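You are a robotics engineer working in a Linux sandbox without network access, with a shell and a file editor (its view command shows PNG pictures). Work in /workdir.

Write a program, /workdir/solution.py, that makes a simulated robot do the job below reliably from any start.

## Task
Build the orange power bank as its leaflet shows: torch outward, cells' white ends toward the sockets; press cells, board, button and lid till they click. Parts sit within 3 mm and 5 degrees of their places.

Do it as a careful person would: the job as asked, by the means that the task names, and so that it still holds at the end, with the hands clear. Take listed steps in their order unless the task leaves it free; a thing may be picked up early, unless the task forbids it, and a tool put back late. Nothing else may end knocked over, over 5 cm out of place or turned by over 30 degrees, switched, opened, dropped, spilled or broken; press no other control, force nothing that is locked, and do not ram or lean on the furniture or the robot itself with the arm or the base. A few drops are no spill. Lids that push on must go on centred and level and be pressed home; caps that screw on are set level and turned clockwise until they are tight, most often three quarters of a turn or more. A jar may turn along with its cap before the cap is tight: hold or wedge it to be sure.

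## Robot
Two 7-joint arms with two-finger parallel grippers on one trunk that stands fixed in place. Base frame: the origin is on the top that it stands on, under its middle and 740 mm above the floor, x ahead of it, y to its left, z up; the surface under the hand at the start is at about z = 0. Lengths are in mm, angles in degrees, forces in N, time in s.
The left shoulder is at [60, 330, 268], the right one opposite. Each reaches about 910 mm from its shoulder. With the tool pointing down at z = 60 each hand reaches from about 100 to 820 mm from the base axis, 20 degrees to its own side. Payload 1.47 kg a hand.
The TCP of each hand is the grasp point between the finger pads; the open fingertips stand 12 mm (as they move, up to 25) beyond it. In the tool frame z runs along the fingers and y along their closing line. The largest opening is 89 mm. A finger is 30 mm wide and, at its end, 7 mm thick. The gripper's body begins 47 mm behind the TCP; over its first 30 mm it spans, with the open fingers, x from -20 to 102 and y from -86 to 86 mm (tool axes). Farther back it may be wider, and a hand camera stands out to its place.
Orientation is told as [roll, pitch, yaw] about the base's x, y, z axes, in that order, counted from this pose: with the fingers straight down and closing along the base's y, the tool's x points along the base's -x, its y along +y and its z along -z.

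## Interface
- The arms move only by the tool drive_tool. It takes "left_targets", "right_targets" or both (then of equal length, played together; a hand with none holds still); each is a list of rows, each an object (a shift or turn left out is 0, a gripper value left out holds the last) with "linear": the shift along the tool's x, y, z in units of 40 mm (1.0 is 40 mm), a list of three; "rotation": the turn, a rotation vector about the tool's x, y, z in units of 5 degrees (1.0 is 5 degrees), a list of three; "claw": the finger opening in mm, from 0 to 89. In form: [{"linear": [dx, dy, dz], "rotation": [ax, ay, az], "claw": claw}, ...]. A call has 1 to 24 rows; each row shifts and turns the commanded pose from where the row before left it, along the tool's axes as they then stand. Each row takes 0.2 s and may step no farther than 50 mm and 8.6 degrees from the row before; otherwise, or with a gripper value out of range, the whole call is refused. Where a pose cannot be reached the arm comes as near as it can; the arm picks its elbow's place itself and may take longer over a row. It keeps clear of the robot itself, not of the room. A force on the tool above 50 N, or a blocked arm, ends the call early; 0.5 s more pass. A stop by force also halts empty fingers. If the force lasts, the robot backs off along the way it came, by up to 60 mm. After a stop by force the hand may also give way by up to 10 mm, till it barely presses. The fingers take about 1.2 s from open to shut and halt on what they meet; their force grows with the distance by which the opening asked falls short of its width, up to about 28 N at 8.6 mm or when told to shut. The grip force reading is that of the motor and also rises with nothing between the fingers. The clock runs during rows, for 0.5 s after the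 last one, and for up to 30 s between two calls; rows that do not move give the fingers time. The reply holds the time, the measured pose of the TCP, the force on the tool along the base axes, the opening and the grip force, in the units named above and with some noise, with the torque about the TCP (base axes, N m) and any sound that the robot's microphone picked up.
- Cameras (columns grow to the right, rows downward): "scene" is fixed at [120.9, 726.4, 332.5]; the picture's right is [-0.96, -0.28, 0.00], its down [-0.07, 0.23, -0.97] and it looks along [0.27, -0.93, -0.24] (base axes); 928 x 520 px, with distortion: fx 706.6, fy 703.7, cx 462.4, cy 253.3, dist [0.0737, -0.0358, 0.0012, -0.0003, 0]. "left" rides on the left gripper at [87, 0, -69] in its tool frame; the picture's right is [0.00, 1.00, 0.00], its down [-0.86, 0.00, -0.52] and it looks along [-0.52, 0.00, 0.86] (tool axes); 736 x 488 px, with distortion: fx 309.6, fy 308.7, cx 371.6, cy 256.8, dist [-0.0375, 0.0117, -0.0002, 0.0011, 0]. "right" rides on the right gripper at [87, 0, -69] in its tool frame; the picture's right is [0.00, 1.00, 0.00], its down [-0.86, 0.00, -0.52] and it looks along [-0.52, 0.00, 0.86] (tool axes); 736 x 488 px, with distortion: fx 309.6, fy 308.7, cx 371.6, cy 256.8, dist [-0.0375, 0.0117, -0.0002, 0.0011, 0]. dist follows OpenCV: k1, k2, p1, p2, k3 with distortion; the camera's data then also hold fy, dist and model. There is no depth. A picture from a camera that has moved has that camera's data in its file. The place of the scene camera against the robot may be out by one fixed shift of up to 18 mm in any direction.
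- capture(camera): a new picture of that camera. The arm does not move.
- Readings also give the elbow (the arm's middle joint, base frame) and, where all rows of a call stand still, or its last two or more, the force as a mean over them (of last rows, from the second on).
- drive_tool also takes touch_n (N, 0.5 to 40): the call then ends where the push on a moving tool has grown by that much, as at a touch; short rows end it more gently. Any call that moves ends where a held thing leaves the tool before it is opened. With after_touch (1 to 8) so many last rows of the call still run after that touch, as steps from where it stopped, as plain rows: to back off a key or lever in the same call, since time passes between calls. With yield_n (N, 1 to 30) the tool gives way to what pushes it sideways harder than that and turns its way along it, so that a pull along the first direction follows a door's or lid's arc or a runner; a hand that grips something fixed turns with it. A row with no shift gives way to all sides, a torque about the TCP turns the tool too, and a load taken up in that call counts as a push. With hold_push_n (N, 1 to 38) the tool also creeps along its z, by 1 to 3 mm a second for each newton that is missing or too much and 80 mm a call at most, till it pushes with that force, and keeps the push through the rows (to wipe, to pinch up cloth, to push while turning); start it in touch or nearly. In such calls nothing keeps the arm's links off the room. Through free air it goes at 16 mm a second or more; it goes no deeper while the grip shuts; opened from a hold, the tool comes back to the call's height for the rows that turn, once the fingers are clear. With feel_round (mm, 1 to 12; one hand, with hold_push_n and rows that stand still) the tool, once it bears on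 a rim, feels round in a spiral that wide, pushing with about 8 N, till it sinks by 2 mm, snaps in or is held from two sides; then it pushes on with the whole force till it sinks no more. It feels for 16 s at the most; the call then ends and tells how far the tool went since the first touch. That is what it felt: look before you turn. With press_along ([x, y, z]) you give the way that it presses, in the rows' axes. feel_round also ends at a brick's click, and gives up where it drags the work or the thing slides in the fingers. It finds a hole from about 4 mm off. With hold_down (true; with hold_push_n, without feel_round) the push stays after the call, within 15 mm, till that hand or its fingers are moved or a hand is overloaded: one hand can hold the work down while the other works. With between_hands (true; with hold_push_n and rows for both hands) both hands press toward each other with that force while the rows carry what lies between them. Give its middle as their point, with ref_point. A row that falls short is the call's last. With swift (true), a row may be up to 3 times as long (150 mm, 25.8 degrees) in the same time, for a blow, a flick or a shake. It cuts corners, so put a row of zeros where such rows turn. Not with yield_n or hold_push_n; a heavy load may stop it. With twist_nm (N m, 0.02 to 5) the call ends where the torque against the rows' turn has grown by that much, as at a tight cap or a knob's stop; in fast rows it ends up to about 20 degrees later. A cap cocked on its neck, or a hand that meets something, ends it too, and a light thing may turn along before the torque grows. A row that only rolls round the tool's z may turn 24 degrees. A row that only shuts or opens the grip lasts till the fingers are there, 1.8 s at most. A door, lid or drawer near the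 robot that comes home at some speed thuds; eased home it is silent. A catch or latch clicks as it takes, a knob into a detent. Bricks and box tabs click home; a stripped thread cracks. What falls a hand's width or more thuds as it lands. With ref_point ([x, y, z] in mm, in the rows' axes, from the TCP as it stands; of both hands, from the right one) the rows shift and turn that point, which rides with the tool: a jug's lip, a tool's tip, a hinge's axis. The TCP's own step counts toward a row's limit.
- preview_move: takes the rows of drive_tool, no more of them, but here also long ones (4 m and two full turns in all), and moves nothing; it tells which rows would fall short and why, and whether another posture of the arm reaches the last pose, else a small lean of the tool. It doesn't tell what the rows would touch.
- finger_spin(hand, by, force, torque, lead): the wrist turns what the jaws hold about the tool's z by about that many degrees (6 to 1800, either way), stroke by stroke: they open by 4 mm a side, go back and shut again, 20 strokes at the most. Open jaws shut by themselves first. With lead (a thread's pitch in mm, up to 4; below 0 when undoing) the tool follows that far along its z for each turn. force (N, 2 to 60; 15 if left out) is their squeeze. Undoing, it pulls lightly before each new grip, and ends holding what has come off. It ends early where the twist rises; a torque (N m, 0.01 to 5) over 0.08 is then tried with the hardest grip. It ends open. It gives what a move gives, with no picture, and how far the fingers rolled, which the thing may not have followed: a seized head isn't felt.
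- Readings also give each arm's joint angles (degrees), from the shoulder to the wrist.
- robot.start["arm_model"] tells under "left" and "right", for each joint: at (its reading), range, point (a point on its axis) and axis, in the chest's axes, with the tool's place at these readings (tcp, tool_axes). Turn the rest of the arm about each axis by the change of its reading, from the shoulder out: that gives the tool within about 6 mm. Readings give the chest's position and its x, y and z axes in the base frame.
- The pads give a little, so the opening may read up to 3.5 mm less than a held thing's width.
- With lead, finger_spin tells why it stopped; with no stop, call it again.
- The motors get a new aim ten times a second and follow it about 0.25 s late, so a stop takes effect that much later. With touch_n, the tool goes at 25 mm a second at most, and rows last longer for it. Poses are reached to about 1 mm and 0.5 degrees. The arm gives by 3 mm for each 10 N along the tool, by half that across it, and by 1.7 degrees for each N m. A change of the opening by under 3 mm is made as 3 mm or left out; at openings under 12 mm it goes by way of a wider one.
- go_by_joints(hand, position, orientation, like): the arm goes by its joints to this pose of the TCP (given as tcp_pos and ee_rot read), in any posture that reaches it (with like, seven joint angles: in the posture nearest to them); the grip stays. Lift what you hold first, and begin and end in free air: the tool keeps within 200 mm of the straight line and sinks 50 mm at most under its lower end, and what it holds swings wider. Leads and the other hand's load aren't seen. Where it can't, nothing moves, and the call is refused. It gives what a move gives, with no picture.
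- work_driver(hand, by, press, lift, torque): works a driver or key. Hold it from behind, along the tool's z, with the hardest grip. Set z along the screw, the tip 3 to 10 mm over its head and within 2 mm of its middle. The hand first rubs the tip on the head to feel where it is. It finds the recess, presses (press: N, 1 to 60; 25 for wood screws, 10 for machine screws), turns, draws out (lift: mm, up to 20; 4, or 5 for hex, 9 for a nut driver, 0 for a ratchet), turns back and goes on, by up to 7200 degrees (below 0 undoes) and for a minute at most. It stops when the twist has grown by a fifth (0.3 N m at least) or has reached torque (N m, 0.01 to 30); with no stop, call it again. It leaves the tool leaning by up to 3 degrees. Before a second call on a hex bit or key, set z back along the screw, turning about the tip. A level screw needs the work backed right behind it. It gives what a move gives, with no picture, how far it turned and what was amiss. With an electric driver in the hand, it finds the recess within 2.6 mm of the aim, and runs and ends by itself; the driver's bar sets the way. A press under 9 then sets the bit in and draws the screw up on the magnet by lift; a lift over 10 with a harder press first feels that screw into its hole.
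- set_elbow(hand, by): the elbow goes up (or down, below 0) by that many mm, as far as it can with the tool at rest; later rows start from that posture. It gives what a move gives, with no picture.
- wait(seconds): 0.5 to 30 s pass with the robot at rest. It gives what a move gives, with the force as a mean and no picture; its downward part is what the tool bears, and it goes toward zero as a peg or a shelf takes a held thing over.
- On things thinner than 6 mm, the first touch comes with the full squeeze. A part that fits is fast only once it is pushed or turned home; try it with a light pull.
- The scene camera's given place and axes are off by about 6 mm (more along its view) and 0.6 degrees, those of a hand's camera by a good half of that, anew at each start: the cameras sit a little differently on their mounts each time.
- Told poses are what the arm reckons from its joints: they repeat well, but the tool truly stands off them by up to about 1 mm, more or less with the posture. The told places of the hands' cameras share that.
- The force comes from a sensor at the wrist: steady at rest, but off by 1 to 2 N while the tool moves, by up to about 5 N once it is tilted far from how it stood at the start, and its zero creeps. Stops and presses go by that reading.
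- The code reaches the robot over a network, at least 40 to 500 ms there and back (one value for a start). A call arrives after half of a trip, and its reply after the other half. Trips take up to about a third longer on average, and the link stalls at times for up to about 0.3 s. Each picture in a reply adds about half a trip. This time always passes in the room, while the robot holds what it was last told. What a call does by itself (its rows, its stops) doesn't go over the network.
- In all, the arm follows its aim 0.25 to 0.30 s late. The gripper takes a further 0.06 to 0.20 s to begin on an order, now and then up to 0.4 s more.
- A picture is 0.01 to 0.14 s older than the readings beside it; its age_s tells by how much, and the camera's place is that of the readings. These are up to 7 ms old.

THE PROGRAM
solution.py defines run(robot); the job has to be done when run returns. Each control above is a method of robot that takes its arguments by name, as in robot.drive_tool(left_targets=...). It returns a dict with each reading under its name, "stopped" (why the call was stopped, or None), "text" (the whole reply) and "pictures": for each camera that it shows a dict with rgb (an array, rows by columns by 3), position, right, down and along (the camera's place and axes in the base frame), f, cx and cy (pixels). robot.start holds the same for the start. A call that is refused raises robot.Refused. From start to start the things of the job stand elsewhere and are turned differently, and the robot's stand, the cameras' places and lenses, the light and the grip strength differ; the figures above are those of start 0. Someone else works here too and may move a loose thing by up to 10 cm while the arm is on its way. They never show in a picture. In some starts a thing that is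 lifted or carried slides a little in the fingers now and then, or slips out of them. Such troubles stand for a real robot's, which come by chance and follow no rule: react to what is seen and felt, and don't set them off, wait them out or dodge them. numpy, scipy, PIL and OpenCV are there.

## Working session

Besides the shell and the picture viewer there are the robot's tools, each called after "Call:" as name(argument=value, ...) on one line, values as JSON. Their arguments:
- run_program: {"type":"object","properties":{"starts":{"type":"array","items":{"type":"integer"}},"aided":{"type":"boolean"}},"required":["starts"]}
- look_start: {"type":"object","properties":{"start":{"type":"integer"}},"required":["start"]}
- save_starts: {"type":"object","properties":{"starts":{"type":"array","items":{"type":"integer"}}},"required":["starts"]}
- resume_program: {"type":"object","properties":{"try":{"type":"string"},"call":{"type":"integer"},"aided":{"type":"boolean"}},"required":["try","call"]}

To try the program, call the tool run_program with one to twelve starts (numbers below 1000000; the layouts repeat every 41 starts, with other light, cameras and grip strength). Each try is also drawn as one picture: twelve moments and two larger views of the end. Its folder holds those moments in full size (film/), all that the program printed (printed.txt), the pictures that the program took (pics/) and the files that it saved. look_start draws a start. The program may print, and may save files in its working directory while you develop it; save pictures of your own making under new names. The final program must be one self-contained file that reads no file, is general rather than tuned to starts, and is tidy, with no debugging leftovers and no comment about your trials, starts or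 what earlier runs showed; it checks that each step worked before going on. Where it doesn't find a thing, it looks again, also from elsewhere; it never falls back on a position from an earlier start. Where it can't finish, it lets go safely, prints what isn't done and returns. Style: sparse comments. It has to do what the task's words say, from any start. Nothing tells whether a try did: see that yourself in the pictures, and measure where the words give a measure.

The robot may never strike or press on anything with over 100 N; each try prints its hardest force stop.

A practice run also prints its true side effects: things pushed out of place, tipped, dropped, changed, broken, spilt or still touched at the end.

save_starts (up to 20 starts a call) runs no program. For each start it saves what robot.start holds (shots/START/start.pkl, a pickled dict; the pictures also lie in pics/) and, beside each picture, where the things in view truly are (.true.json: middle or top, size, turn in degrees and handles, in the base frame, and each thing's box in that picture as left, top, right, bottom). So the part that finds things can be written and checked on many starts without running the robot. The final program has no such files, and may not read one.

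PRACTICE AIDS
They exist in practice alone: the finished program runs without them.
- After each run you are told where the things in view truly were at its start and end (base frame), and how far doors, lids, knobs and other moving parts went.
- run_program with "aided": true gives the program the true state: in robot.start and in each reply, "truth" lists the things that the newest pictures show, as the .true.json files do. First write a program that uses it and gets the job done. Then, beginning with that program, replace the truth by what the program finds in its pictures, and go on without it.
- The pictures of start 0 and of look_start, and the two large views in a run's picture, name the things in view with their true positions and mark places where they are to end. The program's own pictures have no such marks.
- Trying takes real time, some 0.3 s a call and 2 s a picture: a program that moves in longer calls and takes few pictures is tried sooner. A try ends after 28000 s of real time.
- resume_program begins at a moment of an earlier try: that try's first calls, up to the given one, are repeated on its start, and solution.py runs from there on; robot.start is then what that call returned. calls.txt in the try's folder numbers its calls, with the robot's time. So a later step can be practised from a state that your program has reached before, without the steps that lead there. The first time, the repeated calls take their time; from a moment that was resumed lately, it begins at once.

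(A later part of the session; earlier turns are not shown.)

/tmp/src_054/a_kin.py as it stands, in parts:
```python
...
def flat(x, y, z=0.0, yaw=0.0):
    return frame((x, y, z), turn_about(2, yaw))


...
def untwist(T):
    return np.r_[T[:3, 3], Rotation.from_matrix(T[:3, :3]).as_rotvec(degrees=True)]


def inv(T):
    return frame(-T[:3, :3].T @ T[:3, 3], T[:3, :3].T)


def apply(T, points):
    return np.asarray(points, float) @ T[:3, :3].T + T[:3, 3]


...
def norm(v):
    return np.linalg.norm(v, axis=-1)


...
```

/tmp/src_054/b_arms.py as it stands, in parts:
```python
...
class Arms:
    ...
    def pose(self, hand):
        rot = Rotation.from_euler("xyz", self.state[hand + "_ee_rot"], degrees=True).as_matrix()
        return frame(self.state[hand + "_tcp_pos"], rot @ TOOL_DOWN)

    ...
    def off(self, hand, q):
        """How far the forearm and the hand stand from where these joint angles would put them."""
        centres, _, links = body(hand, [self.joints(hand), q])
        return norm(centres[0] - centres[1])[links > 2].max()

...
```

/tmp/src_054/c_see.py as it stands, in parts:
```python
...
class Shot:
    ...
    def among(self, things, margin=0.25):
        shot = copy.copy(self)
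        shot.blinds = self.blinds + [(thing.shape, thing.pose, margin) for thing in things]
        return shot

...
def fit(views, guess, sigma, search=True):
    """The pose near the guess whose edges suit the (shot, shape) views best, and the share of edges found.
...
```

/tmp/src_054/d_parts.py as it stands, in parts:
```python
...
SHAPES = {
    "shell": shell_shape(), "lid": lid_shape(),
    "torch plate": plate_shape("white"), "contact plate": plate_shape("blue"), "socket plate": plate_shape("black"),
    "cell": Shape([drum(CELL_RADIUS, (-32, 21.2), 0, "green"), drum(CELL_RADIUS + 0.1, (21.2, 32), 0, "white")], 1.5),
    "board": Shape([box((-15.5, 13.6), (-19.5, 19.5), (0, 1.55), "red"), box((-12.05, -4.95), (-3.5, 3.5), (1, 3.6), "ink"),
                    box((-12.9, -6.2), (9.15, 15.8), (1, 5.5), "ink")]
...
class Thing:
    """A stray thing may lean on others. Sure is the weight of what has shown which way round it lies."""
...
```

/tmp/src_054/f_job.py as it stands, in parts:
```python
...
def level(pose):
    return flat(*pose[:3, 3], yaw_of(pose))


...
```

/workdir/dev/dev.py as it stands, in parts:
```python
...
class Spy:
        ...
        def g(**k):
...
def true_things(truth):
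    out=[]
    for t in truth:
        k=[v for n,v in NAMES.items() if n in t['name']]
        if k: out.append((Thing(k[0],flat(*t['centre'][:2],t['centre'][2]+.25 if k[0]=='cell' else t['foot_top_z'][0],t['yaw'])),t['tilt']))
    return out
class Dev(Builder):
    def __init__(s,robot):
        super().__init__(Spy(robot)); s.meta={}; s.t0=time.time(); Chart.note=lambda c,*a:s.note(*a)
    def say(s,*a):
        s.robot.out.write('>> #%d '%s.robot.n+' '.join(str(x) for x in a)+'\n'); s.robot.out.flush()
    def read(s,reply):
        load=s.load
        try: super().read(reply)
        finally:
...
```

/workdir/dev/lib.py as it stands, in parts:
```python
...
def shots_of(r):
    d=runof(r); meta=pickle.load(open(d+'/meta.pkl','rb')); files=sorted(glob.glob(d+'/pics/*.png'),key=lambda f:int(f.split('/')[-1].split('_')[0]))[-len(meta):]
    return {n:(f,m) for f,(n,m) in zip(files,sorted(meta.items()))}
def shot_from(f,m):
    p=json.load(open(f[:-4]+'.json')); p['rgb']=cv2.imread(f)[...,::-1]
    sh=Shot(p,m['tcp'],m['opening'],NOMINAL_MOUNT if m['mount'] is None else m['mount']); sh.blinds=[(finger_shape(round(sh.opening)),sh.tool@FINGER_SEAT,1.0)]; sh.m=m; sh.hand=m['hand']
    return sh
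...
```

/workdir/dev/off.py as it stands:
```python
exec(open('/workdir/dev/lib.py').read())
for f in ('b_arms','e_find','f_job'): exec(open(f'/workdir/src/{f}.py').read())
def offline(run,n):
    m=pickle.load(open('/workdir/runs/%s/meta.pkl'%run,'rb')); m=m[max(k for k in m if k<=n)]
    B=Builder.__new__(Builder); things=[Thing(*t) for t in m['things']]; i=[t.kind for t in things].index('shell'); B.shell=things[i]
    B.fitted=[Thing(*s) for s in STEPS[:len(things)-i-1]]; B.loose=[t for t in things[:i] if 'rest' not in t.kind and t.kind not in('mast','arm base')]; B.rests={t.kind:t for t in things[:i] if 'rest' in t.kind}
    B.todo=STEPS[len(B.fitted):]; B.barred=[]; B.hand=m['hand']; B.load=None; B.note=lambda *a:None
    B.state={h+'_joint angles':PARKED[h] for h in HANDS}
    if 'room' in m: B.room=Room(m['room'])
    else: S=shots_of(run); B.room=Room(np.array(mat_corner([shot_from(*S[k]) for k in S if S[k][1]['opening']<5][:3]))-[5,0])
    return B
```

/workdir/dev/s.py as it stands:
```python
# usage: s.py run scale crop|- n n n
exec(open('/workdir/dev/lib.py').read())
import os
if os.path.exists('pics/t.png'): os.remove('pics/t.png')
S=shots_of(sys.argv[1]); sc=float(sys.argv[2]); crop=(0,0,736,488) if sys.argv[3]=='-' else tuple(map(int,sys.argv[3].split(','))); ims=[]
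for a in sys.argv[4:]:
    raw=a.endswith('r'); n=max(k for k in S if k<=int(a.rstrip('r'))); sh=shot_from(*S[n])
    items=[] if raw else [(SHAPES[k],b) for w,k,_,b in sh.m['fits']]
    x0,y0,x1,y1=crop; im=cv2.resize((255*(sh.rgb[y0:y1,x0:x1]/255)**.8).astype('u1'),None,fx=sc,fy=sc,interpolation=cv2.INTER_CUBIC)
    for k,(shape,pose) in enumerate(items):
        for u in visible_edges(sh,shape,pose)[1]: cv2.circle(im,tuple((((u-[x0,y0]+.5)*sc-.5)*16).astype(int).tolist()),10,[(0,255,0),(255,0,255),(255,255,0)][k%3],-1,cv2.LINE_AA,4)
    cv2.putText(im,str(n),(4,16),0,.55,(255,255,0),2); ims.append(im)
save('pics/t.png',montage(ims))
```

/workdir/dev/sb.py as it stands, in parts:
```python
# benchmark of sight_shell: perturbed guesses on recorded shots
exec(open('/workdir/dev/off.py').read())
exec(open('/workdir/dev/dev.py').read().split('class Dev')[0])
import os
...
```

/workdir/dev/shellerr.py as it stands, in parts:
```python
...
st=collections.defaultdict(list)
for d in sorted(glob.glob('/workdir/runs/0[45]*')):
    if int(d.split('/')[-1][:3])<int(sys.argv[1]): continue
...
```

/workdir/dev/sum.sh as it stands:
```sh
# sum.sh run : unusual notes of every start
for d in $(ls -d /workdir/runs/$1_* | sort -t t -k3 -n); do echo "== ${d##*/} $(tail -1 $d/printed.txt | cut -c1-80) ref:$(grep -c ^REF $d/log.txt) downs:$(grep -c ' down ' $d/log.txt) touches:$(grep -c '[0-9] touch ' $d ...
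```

```bash
cd /workdir && (K='torch plate,contact plate,socket plate,button,board' timeout 570 python3 dev/sb.py 053,054,050,048 'range(7,11)' /tmp/v1.py > /tmp/o1 &  timeout 570 python3 dev/sb.py 053,054,050,048 'range(7,11)' /tmp/v1.py > /tmp/o2; wait); tail -28 /tmp/o1; echo; tail -28 /tmp/o2
```

```text
050_start44 1141 10 True [[2.4, -0.1, 0.1], [2.6, 0.1, -0.1]]
050_start44 1149 10 False [[0.3, 0.1, 0.0], [3.3, 0.5, -0.2]]
053_start84 654 10 False [[-0.1, 0.0, 0.1], [10.8, 0.0, -0.1]]
053_start91 404 7 False [[-0.1, 0.7, 0.1], [2.1, 0.8, 0.1]]
054_start92 603 10 False [[0.4, 0.1, 0.1], [6.3, 0.1, -0.0]]
7 176 bad 1 mean [0.07 0.19 0.  ] sd [0.48 0.41 0.05]
8 166 bad 0 mean [0.12 0.12 0.02] sd [0.55 0.39 0.15]
9 174 bad 0 mean [ 0.01 -0.03  0.  ] sd [0.52 0.35 0.05]
10 206 bad 5 mean [0.07 0.1  0.  ] sd [0.6  0.35 0.08]
t 0.18187673996690237
shares [0.61 0.74 0.83 0.89 0.93 0.96]

048_start55 586 10 False [[-1.4, 0.5, 0.0], [-2.9, 0.5, 0.0]]
050_start44 1138 10 True [[-9.0, 0.2, 0.1], [-0.5, 0.1, 0.0]]
050_start44 1141 10 True [[-13.1, -0.0, 0.1], [2.6, 0.1, -0.1]]
050_start44 1149 10 False [[0.7, 0.1, 0.0], [2.6, 0.4, -0.1]]
050_start6 665 10 True [[0.5, -0.1, -0.0], [-2.0, -0.2, -0.0]]
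053_start84 650 10 False [[99.0, 99.0, 99.0], [99.0, 99.0, 99.0]]
053_start91 513 10 True [[-10.0, 0.1, -0.2], [0.2, 0.2, -0.2]]
054_start84 528 10 False [[99.0, 99.0, 99.0], [99.0, 99.0, 99.0]]
054_start92 603 10 False [[99.0, 99.0, 99.0], [99.0, 99.0, 99.0]]
054_start92 636 10 False [[0.3, 0.1, -0.0], [99.0, 99.0, 99.0]]
054_start92 648 10 False [[0.3, -0.1, 0.0], [10.8, -0.1, -0.1]]
7 176 bad 0 mean [-0.01  0.21 -0.  ] sd [0.52 0.42 0.04]
8 166 bad 0 mean [ 0.07  0.15 -0.  ] sd [0.54 0.37 0.08]
9 174 bad 0 mean [-0.02 -0.03  0.01] sd [0.48 0.36 0.05]
10 206 bad 15 mean [ 0.05  0.11 -0.  ] sd [0.55 0.37 0.08]
t 0.2711979150772095
shares [0.43 0.66 0.76 0.85 0.89 0.93]
```

```bash
cd /workdir && (K='torch plate,contact plate,socket plate,button,board' timeout 570 python3 dev/sb.py 053,054,050,048 'range(4,7)' /tmp/v1.py > /tmp/o1 &  timeout 570 python3 dev/sb.py 053,054,050,048 'range(4,7)' /tmp/v1.py > /tmp/o2; wait); tail -28 /tmp/o1; echo; tail -28 /tmp/o2; python3 dev/s.py 050_start44 1 - 1138 1141 1149 1149r
```

```text
4 176 bad 0 mean [0.1  0.08 0.01] sd [0.48 0.46 0.06]
5 176 bad 0 mean [0.1  0.04 0.01] sd [0.51 0.38 0.04]
6 180 bad 0 mean [0.15 0.04 0.01] sd [0.54 0.44 0.06]
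t 0.19705410380112498
shares [0.71 0.79 0.82 0.88 0.9  0.93]

4 176 bad 0 mean [ 0.12  0.08 -0.01] sd [0.48 0.46 0.07]
5 176 bad 0 mean [0.01 0.03 0.01] sd [0.51 0.38 0.06]
6 180 bad 0 mean [ 0.03  0.04 -0.01] sd [0.51 0.43 0.06]
t 0.23702691954777652
shares [0.72 0.78 0.81 0.86 0.89 0.91]
```

View /workdir/pics/t.png

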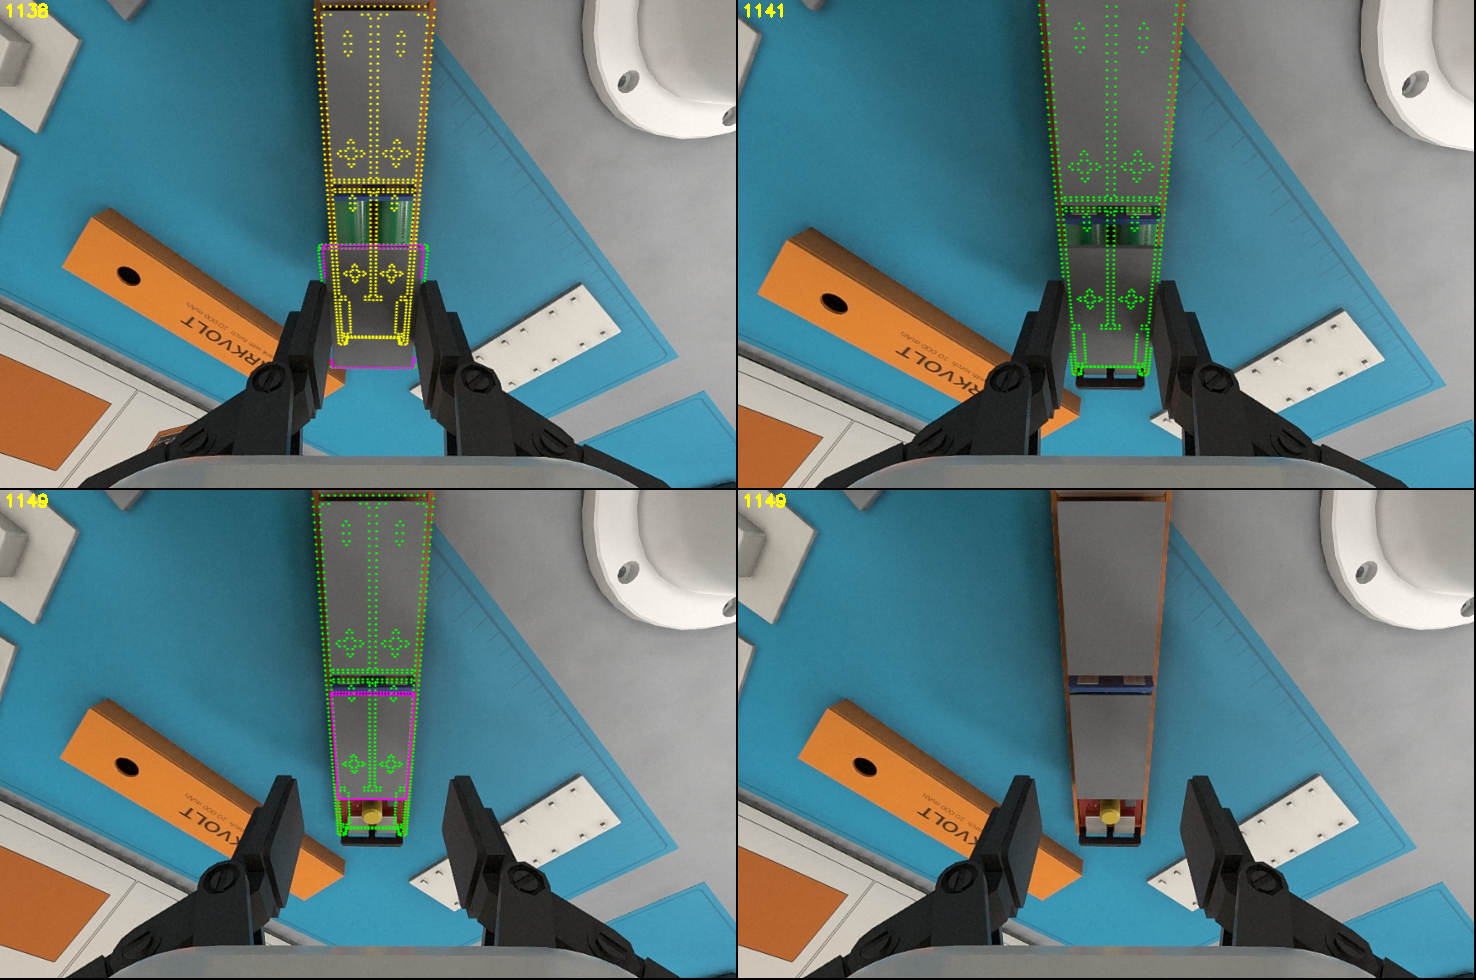

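```bash
cd /workdir && cat > dev/pb.py <<'E'
exec(open('/workdir/dev/off.py').read())
exec(open('/workdir/dev/dev.py').read().split('class Dev')[0])
rows=[]
for d in sorted(glob.glob('/workdir/runs/0[45]*')):
    run=d.split('/')[-1]
    if run[:3]<'043': continue
    try: S=shots_of(run)
    except Exception: continue
    for n,(f,m) in S.items():
        F=[x for x in m['fits'] if x[:2]==('check','pad')]
        if not F: continue
        place=F[0][2]; things=[Thing(*t) for t in m['things']]; i=[t.kind for t in things].index('shell')
        new=[x for x in m['fits'] if x[0]=='shell']; M=level(new[-1][3])@inv(things[i].pose) if new else np.eye(4)
        near=[Thing(t.kind,M@t.pose) for t in things[i:]]
        T=[(t,tl) for t,tl in true_things(m['truth']) if t.kind=='pad']
        if not T: continue
        t,tl=min(T,key=lambda t:norm(t[0].pose[:3,3]-place[:3,3])); off=apply(inv(place),t.pose[:3,3])
        views=[(shot_from(f,m).among(near),SHAPES['pad'])]
        R=[fit(views,place@flat(dx,0),[2,2,0.7,1,1,1.5]) for dx in (0,-7,7)]
        s=' | '.join('%s %.2f'%(untwist(inv(place)@p)[[0,1,2,4]].round(1),sh) for p,sh in R)
        ok=norm(off[:2])<2.3 and tl<2
        rows.append((ok,R[0][1],max(R[1][1]*(norm((R[1][0]-R[0][0])[:3,3])>2),R[2][1]*(norm((R[2][0]-R[0][0])[:3,3])>2))-R[0][1],*untwist(inv(place)@R[0][0])))
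        if not ok or R[0][1]<0.85 or rows[-1][2]>-0.02: print(run,n,'OK ' if ok else 'BAD',off.round(1),tl,s)
rows=np.array(rows); g=rows[rows[:,0]>0]; print(len(rows),len(g)); print(np.percentile(g[:,1:],[0,2,10,50,90,98,100],axis=0))
E
timeout 570 python3 dev/pb.py
```

```text
043_start15 547 BAD [-5.1 -0.4 -0.7] 3 [-4.8 -0.3 -0.3  1.4] 0.87 | [-5.1 -0.3 -0.6  1.6] 0.88 | [ 4.4 -0.3 -0.9  0.4] 0.68
047_start4 815 OK  [ 0.  -0.1 -2.5] 0 [ 0.5  0.4 -1.  -0.4] 0.83 | [-5.7  0.4 -1.1  0.3] 0.65 | [4.8 1.4 2.  2.1] 0.90
048_start5 568 OK  [-0.6 -0.7 -1. ] 0 [ 0.7 -0.8 -0.   0. ] 0.81 | [-6.7 -1.1  0.9  0.2] 0.59 | [ 1.1 -0.9  0.4 -0.1] 0.78
048_start55 586 BAD [ 2.1 -1.6 -1.8] 0 [ 0.6 -0.3 -0.9 -0.3] 0.97 | [-5.8 -0.3 -1.  -0.2] 0.73 | [ 7.  -0.3 -1.   0.6] 0.62
054_start92 436 BAD [ 5.7 -0.8 -0.7] 3 [ 4.5 -0.5  0.3  0.6] 0.92 | [-6.5 -0.5  0.6  0.4] 0.53 | [ 6.  -0.5  0.6  1.7] 0.98
054_start92 470 BAD [-0.1 -0.7 -0.6] 3 [-0.2 -0.3  0.5  1.6] 0.92 | [-6.4 -0.2  0.2  0.1] 0.58 | [ 8.4 -0.3  0.   0.9] 0.68
054_start92 642 BAD [-7.9  0.8 -0.9] 3 [ 1.5  0.5 -0.2  0.7] 0.68 | [-7.5  0.6  0.3  1.5] 0.92 | [ 3.5  0.5 -0.2  0.2] 0.66
054_start92 800 BAD [-6.8  0.2 -0.4] 3 [1.5 0.5 0.  0.8] 0.65 | [-7.1  0.6  0.7  1.8] 0.91 | [3.8 0.5 0.  0.4] 0.61
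98 92
[[ 0.81 -0.99 -2.25 -0.88 -1.22 -0.45 -0.47 -0.34]
 [ 0.85 -0.95 -1.05 -0.61 -1.17 -0.34 -0.42 -0.28]
 [ 0.91 -0.31 -0.63 -0.29 -0.95 -0.15 -0.21 -0.22]
 [ 0.98 -0.22 -0.02  0.07 -0.62 -0.01  0.06 -0.02]
 [ 1.   -0.16  0.8   0.29 -0.31  0.13  0.37  0.16]
 [ 1.   -0.08  1.41  0.44  0.09  0.23  0.92  0.31]
 [ 1.    0.07  4.25  0.49  1.89  0.3   1.56  0.77]]
```

```bash
cd /workdir && for d in runs/05[1-4]*; do echo "${d##*/}: $(grep -E '^>> #[0-9]+ (down|touch|pressed|check) lid' $d/log.txt | sed -E 's/ +/ /g; s/^>> #[0-9]+ //; s/\(array.*\), /clk /; s/\| true.*//' | awk '{printf "%s ", $0}' | sed -E 's/\[ ?([-0-9.]+) ([-0-9.]+) ([-0-9.]+) [^]]*\]/[\1 \2 \3]/g; s/ lid//g' | cut -c1-330)"; done; cat src/b_arms.py
```

```text
051_start41: 
052_start41: 
053_start82: down [-2.21 0.09 -2.15] -1  check [0.88 -0.32 0.45] 1.0  touch [0.01 0.2 -1.27] [0.1 0.6 0.5]  pressed [-0.25 1.17 0.23] clk 1)  
053_start83: down [1.4 0.12 -2.61] -1  check [-0.33 -0.03 0.91] 1.0  touch [-0.42 0.39 -1.39] [0.3 0.2 1.6]  pressed [-0.02 0.47 0.21] clk 1)  
053_start84: down [-1.87 0.27 -7.22] -1  down [1.46 -0.1 -3.9] 1  down [-2.62 -0.09 -4.31] -1  down [1.6 -0.16 -4.17] 1  down [0.6 0.12 0.96] -4  down [1.98 -0.64 -0.94] -1  check [-0.19 0.27 0.33] 1.0  touch [-0.09 0.15 -1.48] [ 0.1 -0.4 0.4]  pressed [0.52 0.09 0.22] clk 1)  
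053_start85: down [-1.22 -0.54 -2.51] -1  check [-0.11 -0.44 0.72] 1.0  touch [0.14 -0.32 -1.16] [0.3 0.6 0.8]  pressed [-0.57 -0.29 0.74] clk 1)  
053_start86: down [1.06 -0.22 -1.95] -1  check [-0.17 0.5 0.65] 1.0  touch [-0.04 -0.52 -1.14] [ 0.9 -0.2 0.6]  pressed [0.35 -0.41 0.16] clk 1)  
053_start87: down [-2.41 -0.11 -1.91] -1  check [-1.6 -1.02 0.39] 1.0  touch [0.38 -0.15 -1.06] [0.8 0.1 1.5]  pressed [0.89 -0.47 0.44] clk 1)  
053_start88: down [1.67 -0.44 -0.54] -1  check [-0.18 0.24 0.27] 1.0  touch [-0.11 -0.44 -1.48] [-0.1 0.1 1.]  pressed [0.71 -0.92 0.22] clk 1)  
053_start89: down [-1.3 -0.09 -0.86] -1  check [-0.46 -0.11 0.45] 0.99  touch [0.07 0.32 -1.12] [-0.3 -0.3 0.5]  pressed [-0.08 -0.61 0.58] clk 1)  
053_start90: down [-1.57 0.02 -3.19] -1  down [2.1 -0.26 -1.78] 1  check [-0.97 -0.5 0.58] 1.0  touch [-0. -0.55 -1.45] [-0.3 -0.3 1.1]  pressed [0.69 -1.45 0.35] clk 1)  
053_start91: down [-1.73 0.15 -2.51] -1  check [0.22 -0.1 0.5] 1.0  touch [0.14 0.55 -1.24] [ 0. -0.2 0.6]  pressed [0.69 0.94 0.46] clk 1)  
054_start83: down [1.65 0.24 -0.78] -1  check [0.25 -0.14 0.66] 1.0  touch [-0.19 0.08 -1.13] [0. 0.1 2.]  pressed [0.42 1.23 0.57] clk 1)  
054_start84: down [-2.03 0.15 -1.55] -1  check [1.26 0.03 0.87] 0.96  touch [0.23 0.42 -1.76] [ 0.1 -0.4 0.3]  pressed [-0.65 0.06 -0.26] clk 1)  
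054_start92: down [1.7 -0.09 -1.47] -1  check [0.15 0.32 1.49] 1.0  touch [-0.19 0.5 -2.22] [-0.7 -0.3 1.]  pressed [0.21 0.39 -0.92] clk 0)  touch [-0.49 0.05 -2.12] [-1. 0.1 1.3]  pressed [-0.19 0.85 -0.42] clk 0)  touch [-1.19 0.2 -1.72] [-0.7 0. 1.]  pressed [0.01 0.8 -0.32] clk 0)  down [0.35 0.7 0.69] -4  down [-3.68 0.16 -14.33] -1  d
054_start93: down [-1.15 -0.1 -0.85] -1  check [-0.37 -0.05 0.86] 1.0  touch [0.59 0.44 -1.08] [-0.1 0.5 1.6]  pressed [0.37 0.26 0.22] clk 1)  
054_start94: down [1.75 -0.16 -2.12] -1  check [0.12 -0.03 0.63] 1.0  touch [0.16 0.41 -1.49] [-0.3 0.2 1.1]  pressed [0.46 0.52 0.01] clk 1)  
054_start95: down [1.29 -0.02 -0.81] -1  check [0.09 0.36 0.43] 1.0  touch [-0.39 0.11 -0.91] [0.3 0.6 1.6]  pressed [-0.46 -0.3 0.39] clk 1)  


# ---------------------------------------------------------------- moving

def other(hand):
    return HANDS[hand == "left"]


class Arms:
    """Moves one hand at a time and keeps the newest readings."""

    def __init__(self, robot):
        self.robot, self.room = robot, None
        self.state = robot.start
        self.rng = np.random.default_rng(0)
        self.aim = {hand: self.pose(hand) for hand in HANDS}
        self.load = None
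        self.clicks = 0

    def pose(self, hand):
        rot = Rotation.from_euler("xyz", self.state[hand + "_ee_rot"], degrees=True).as_matrix()
        return frame(self.state[hand + "_tcp_pos"], rot @ TOOL_DOWN)

    def joints(self, hand):
        return np.array(self.state[hand + "_joint angles"], float)

    def width(self, hand):
        return self.state[hand + "_width"]

    def force(self, hand):
        return np.array(self.state[hand + "_ft_force"], float)

    def bulk(self, hand):
        return finger_balls(self.width(hand)) + (self.load.balls() if self.load and self.load.hand == hand else [])

    def read(self, reply):
        self.state = reply
        self.clicks += sum(line.count("snap") + line.count("click") for line in reply["text"].splitlines() if "heard" in line)
        if self.load and self.load.gone(self.width(self.load.hand), reply[self.load.hand + "_grasp_force"]):
            load, self.load = self.load, None
            self.aim[load.hand] = self.pose(load.hand)
            raise Slipped(load.thing.part, self.aim[load.hand] @ load.offset)

    def drive(self, hand, rows, **options):
        """Plays rows; returns why they were stopped, if they were."""
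        for i in range(0, len(rows), 24):
            self.read(self.robot.drive_tool(**{hand + "_targets": rows[i:i + 24]}, **options))
            if self.state["stopped"]:
                self.aim[hand] = self.pose(hand)
                break
            for row in rows[i:i + 24]:
                self.aim[hand] = self.aim[hand] @ twist(np.r_[40 * np.array(row.get("linear", (0, 0, 0))),
                                                              5 * np.array(row.get("rotation", (0, 0, 0)))])
        return self.state["stopped"]

    def rows(self, start, goal, stride):
        shift = goal[:3, 3] - start[:3, 3]
        turn = untwist(inv(start) @ goal)[3:]
        count = max(1, int(np.ceil(max(norm(shift) / stride, norm(turn) / 6))))
        axes = [start[:3, :3] @ twist(np.r_[0, 0, 0, turn * i / count])[:3, :3] for i in range(count)]
        return [{"linear": (shift @ R / count / 40).tolist(), "rotation": (turn / count / 5).tolist()} for R in axes]

    def line(self, hand, goal, stride=15.0, rest=0, **options):
        start = self.aim[hand]
        stopped = self.drive(hand, self.rows(start, goal, stride) + [{}] * rest, **options)
        if stopped and "row's line" in self.state["text"]:
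            way = unit(goal[:3, 3] - start[:3, 3])
            self.aim[hand] = frame(way * (way @ (self.pose(hand) - start)[:3, 3])) @ start
        return stopped

    def open_line(self, hand, *goals):
        """Whether the arm can go straight to these poses in turn, clear of the room and of the robot."""
        Q, rows = self.joints(hand), []
        for start, goal in zip((self.aim[hand],) + goals, goals):
            step = untwist(inv(start) @ goal)
            for part in (0.34, 0.67, 1.0):
                Q, ok = follow(hand, Q, start @ twist(part * step))
                if not ok[0] or self.room.clearance(hand, Q, self.joints(other(hand)), self.bulk(hand))[0] < 2:
                    return False
            rows += self.rows(start, goal, 15.0)
        return "short" not in self.robot.preview_move(**{hand + "_targets": rows[:24]})["text"]

    def stray(self, hand, goal):
        """How far the tool stands beside a goal, along the tool's x and y."""
        return (((self.pose(hand) - goal)[:3, 3] * [1, 1, 0]) @ goal[:3, :3])[:2]

    def rise(self, hand):
        """Lifts a low hand straight up into free air."""
        lack = 45 - lowest(hand, self.joints(hand), self.bulk(hand))[0]
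        if lack > 12:
            self.line(hand, raised(self.aim[hand], lack), 6)

    def claw(self, hand, opening):
        if abs(self.width(hand) - opening) > 1.5:
            self.drive(hand, [{"claw": float(opening)}, {}, {}])

    def off(self, hand, q):
        """How far the forearm and the hand stand from where these joint angles would put them."""
        centres, _, links = body(hand, [self.joints(hand), q])
        return norm(centres[0] - centres[1])[links > 2].max()

    def travel(self, hand, goal):
        """Goes to a set of joint angles through free air."""
        barred = []
        for _ in range(6):
            if self.off(hand, goal) < 4:
                return
            way = find_way(self.room, hand, self.joints(hand), goal, self.joints(other(hand)), self.bulk(hand), self.rng, barred)
            if way is None:
                break
            for a, b in zip(way, way[1:]):
                if not all(self.by_joints(hand, q) for q in in_stretches(hand, a, b)):
                    barred.append((a, b))
                    break
            else:
                return
        raise Barred("no clear way for the %s arm" % hand)

    def glide(self, hand, goal):
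        """Goes to a nearby pose by the joints, since rows may swing the elbow. Tells whether it could."""
        Q, ok = follow(hand, self.joints(hand), goal)
        way = np.linspace(self.joints(hand), Q[0], 7)
        heights = lowest(hand, way, self.bulk(hand))
        return (ok[0] and Q[0, 3] > 20 and heights.min() > heights[0] - 6
                and self.room.clearance(hand, way[1:], self.joints(other(hand)), self.bulk(hand)).min() > 2
                and self.by_joints(hand, Q[0], 0))

    def by_joints(self, hand, q, splits=3):
        T = tool_at(hand, q)
        angles = Rotation.from_matrix(T[:3, :3] @ TOOL_DOWN).as_euler("xyz", degrees=True)
        try:
            self.read(self.robot.go_by_joints(hand=hand, position=T[:3, 3].tolist(), orientation=angles.tolist(), like=q.tolist()))
        except self.robot.Refused:
            return splits > 0 and all(self.by_joints(hand, p, splits - 1) for p in ((self.joints(hand) + q) / 2, q))
        self.aim[hand] = self.pose(hand) if self.state["stopped"] else T
        return not self.state["stopped"] and (np.abs(self.joints(hand) - q).max() < 15 or self.off(hand, q) < 15)
```

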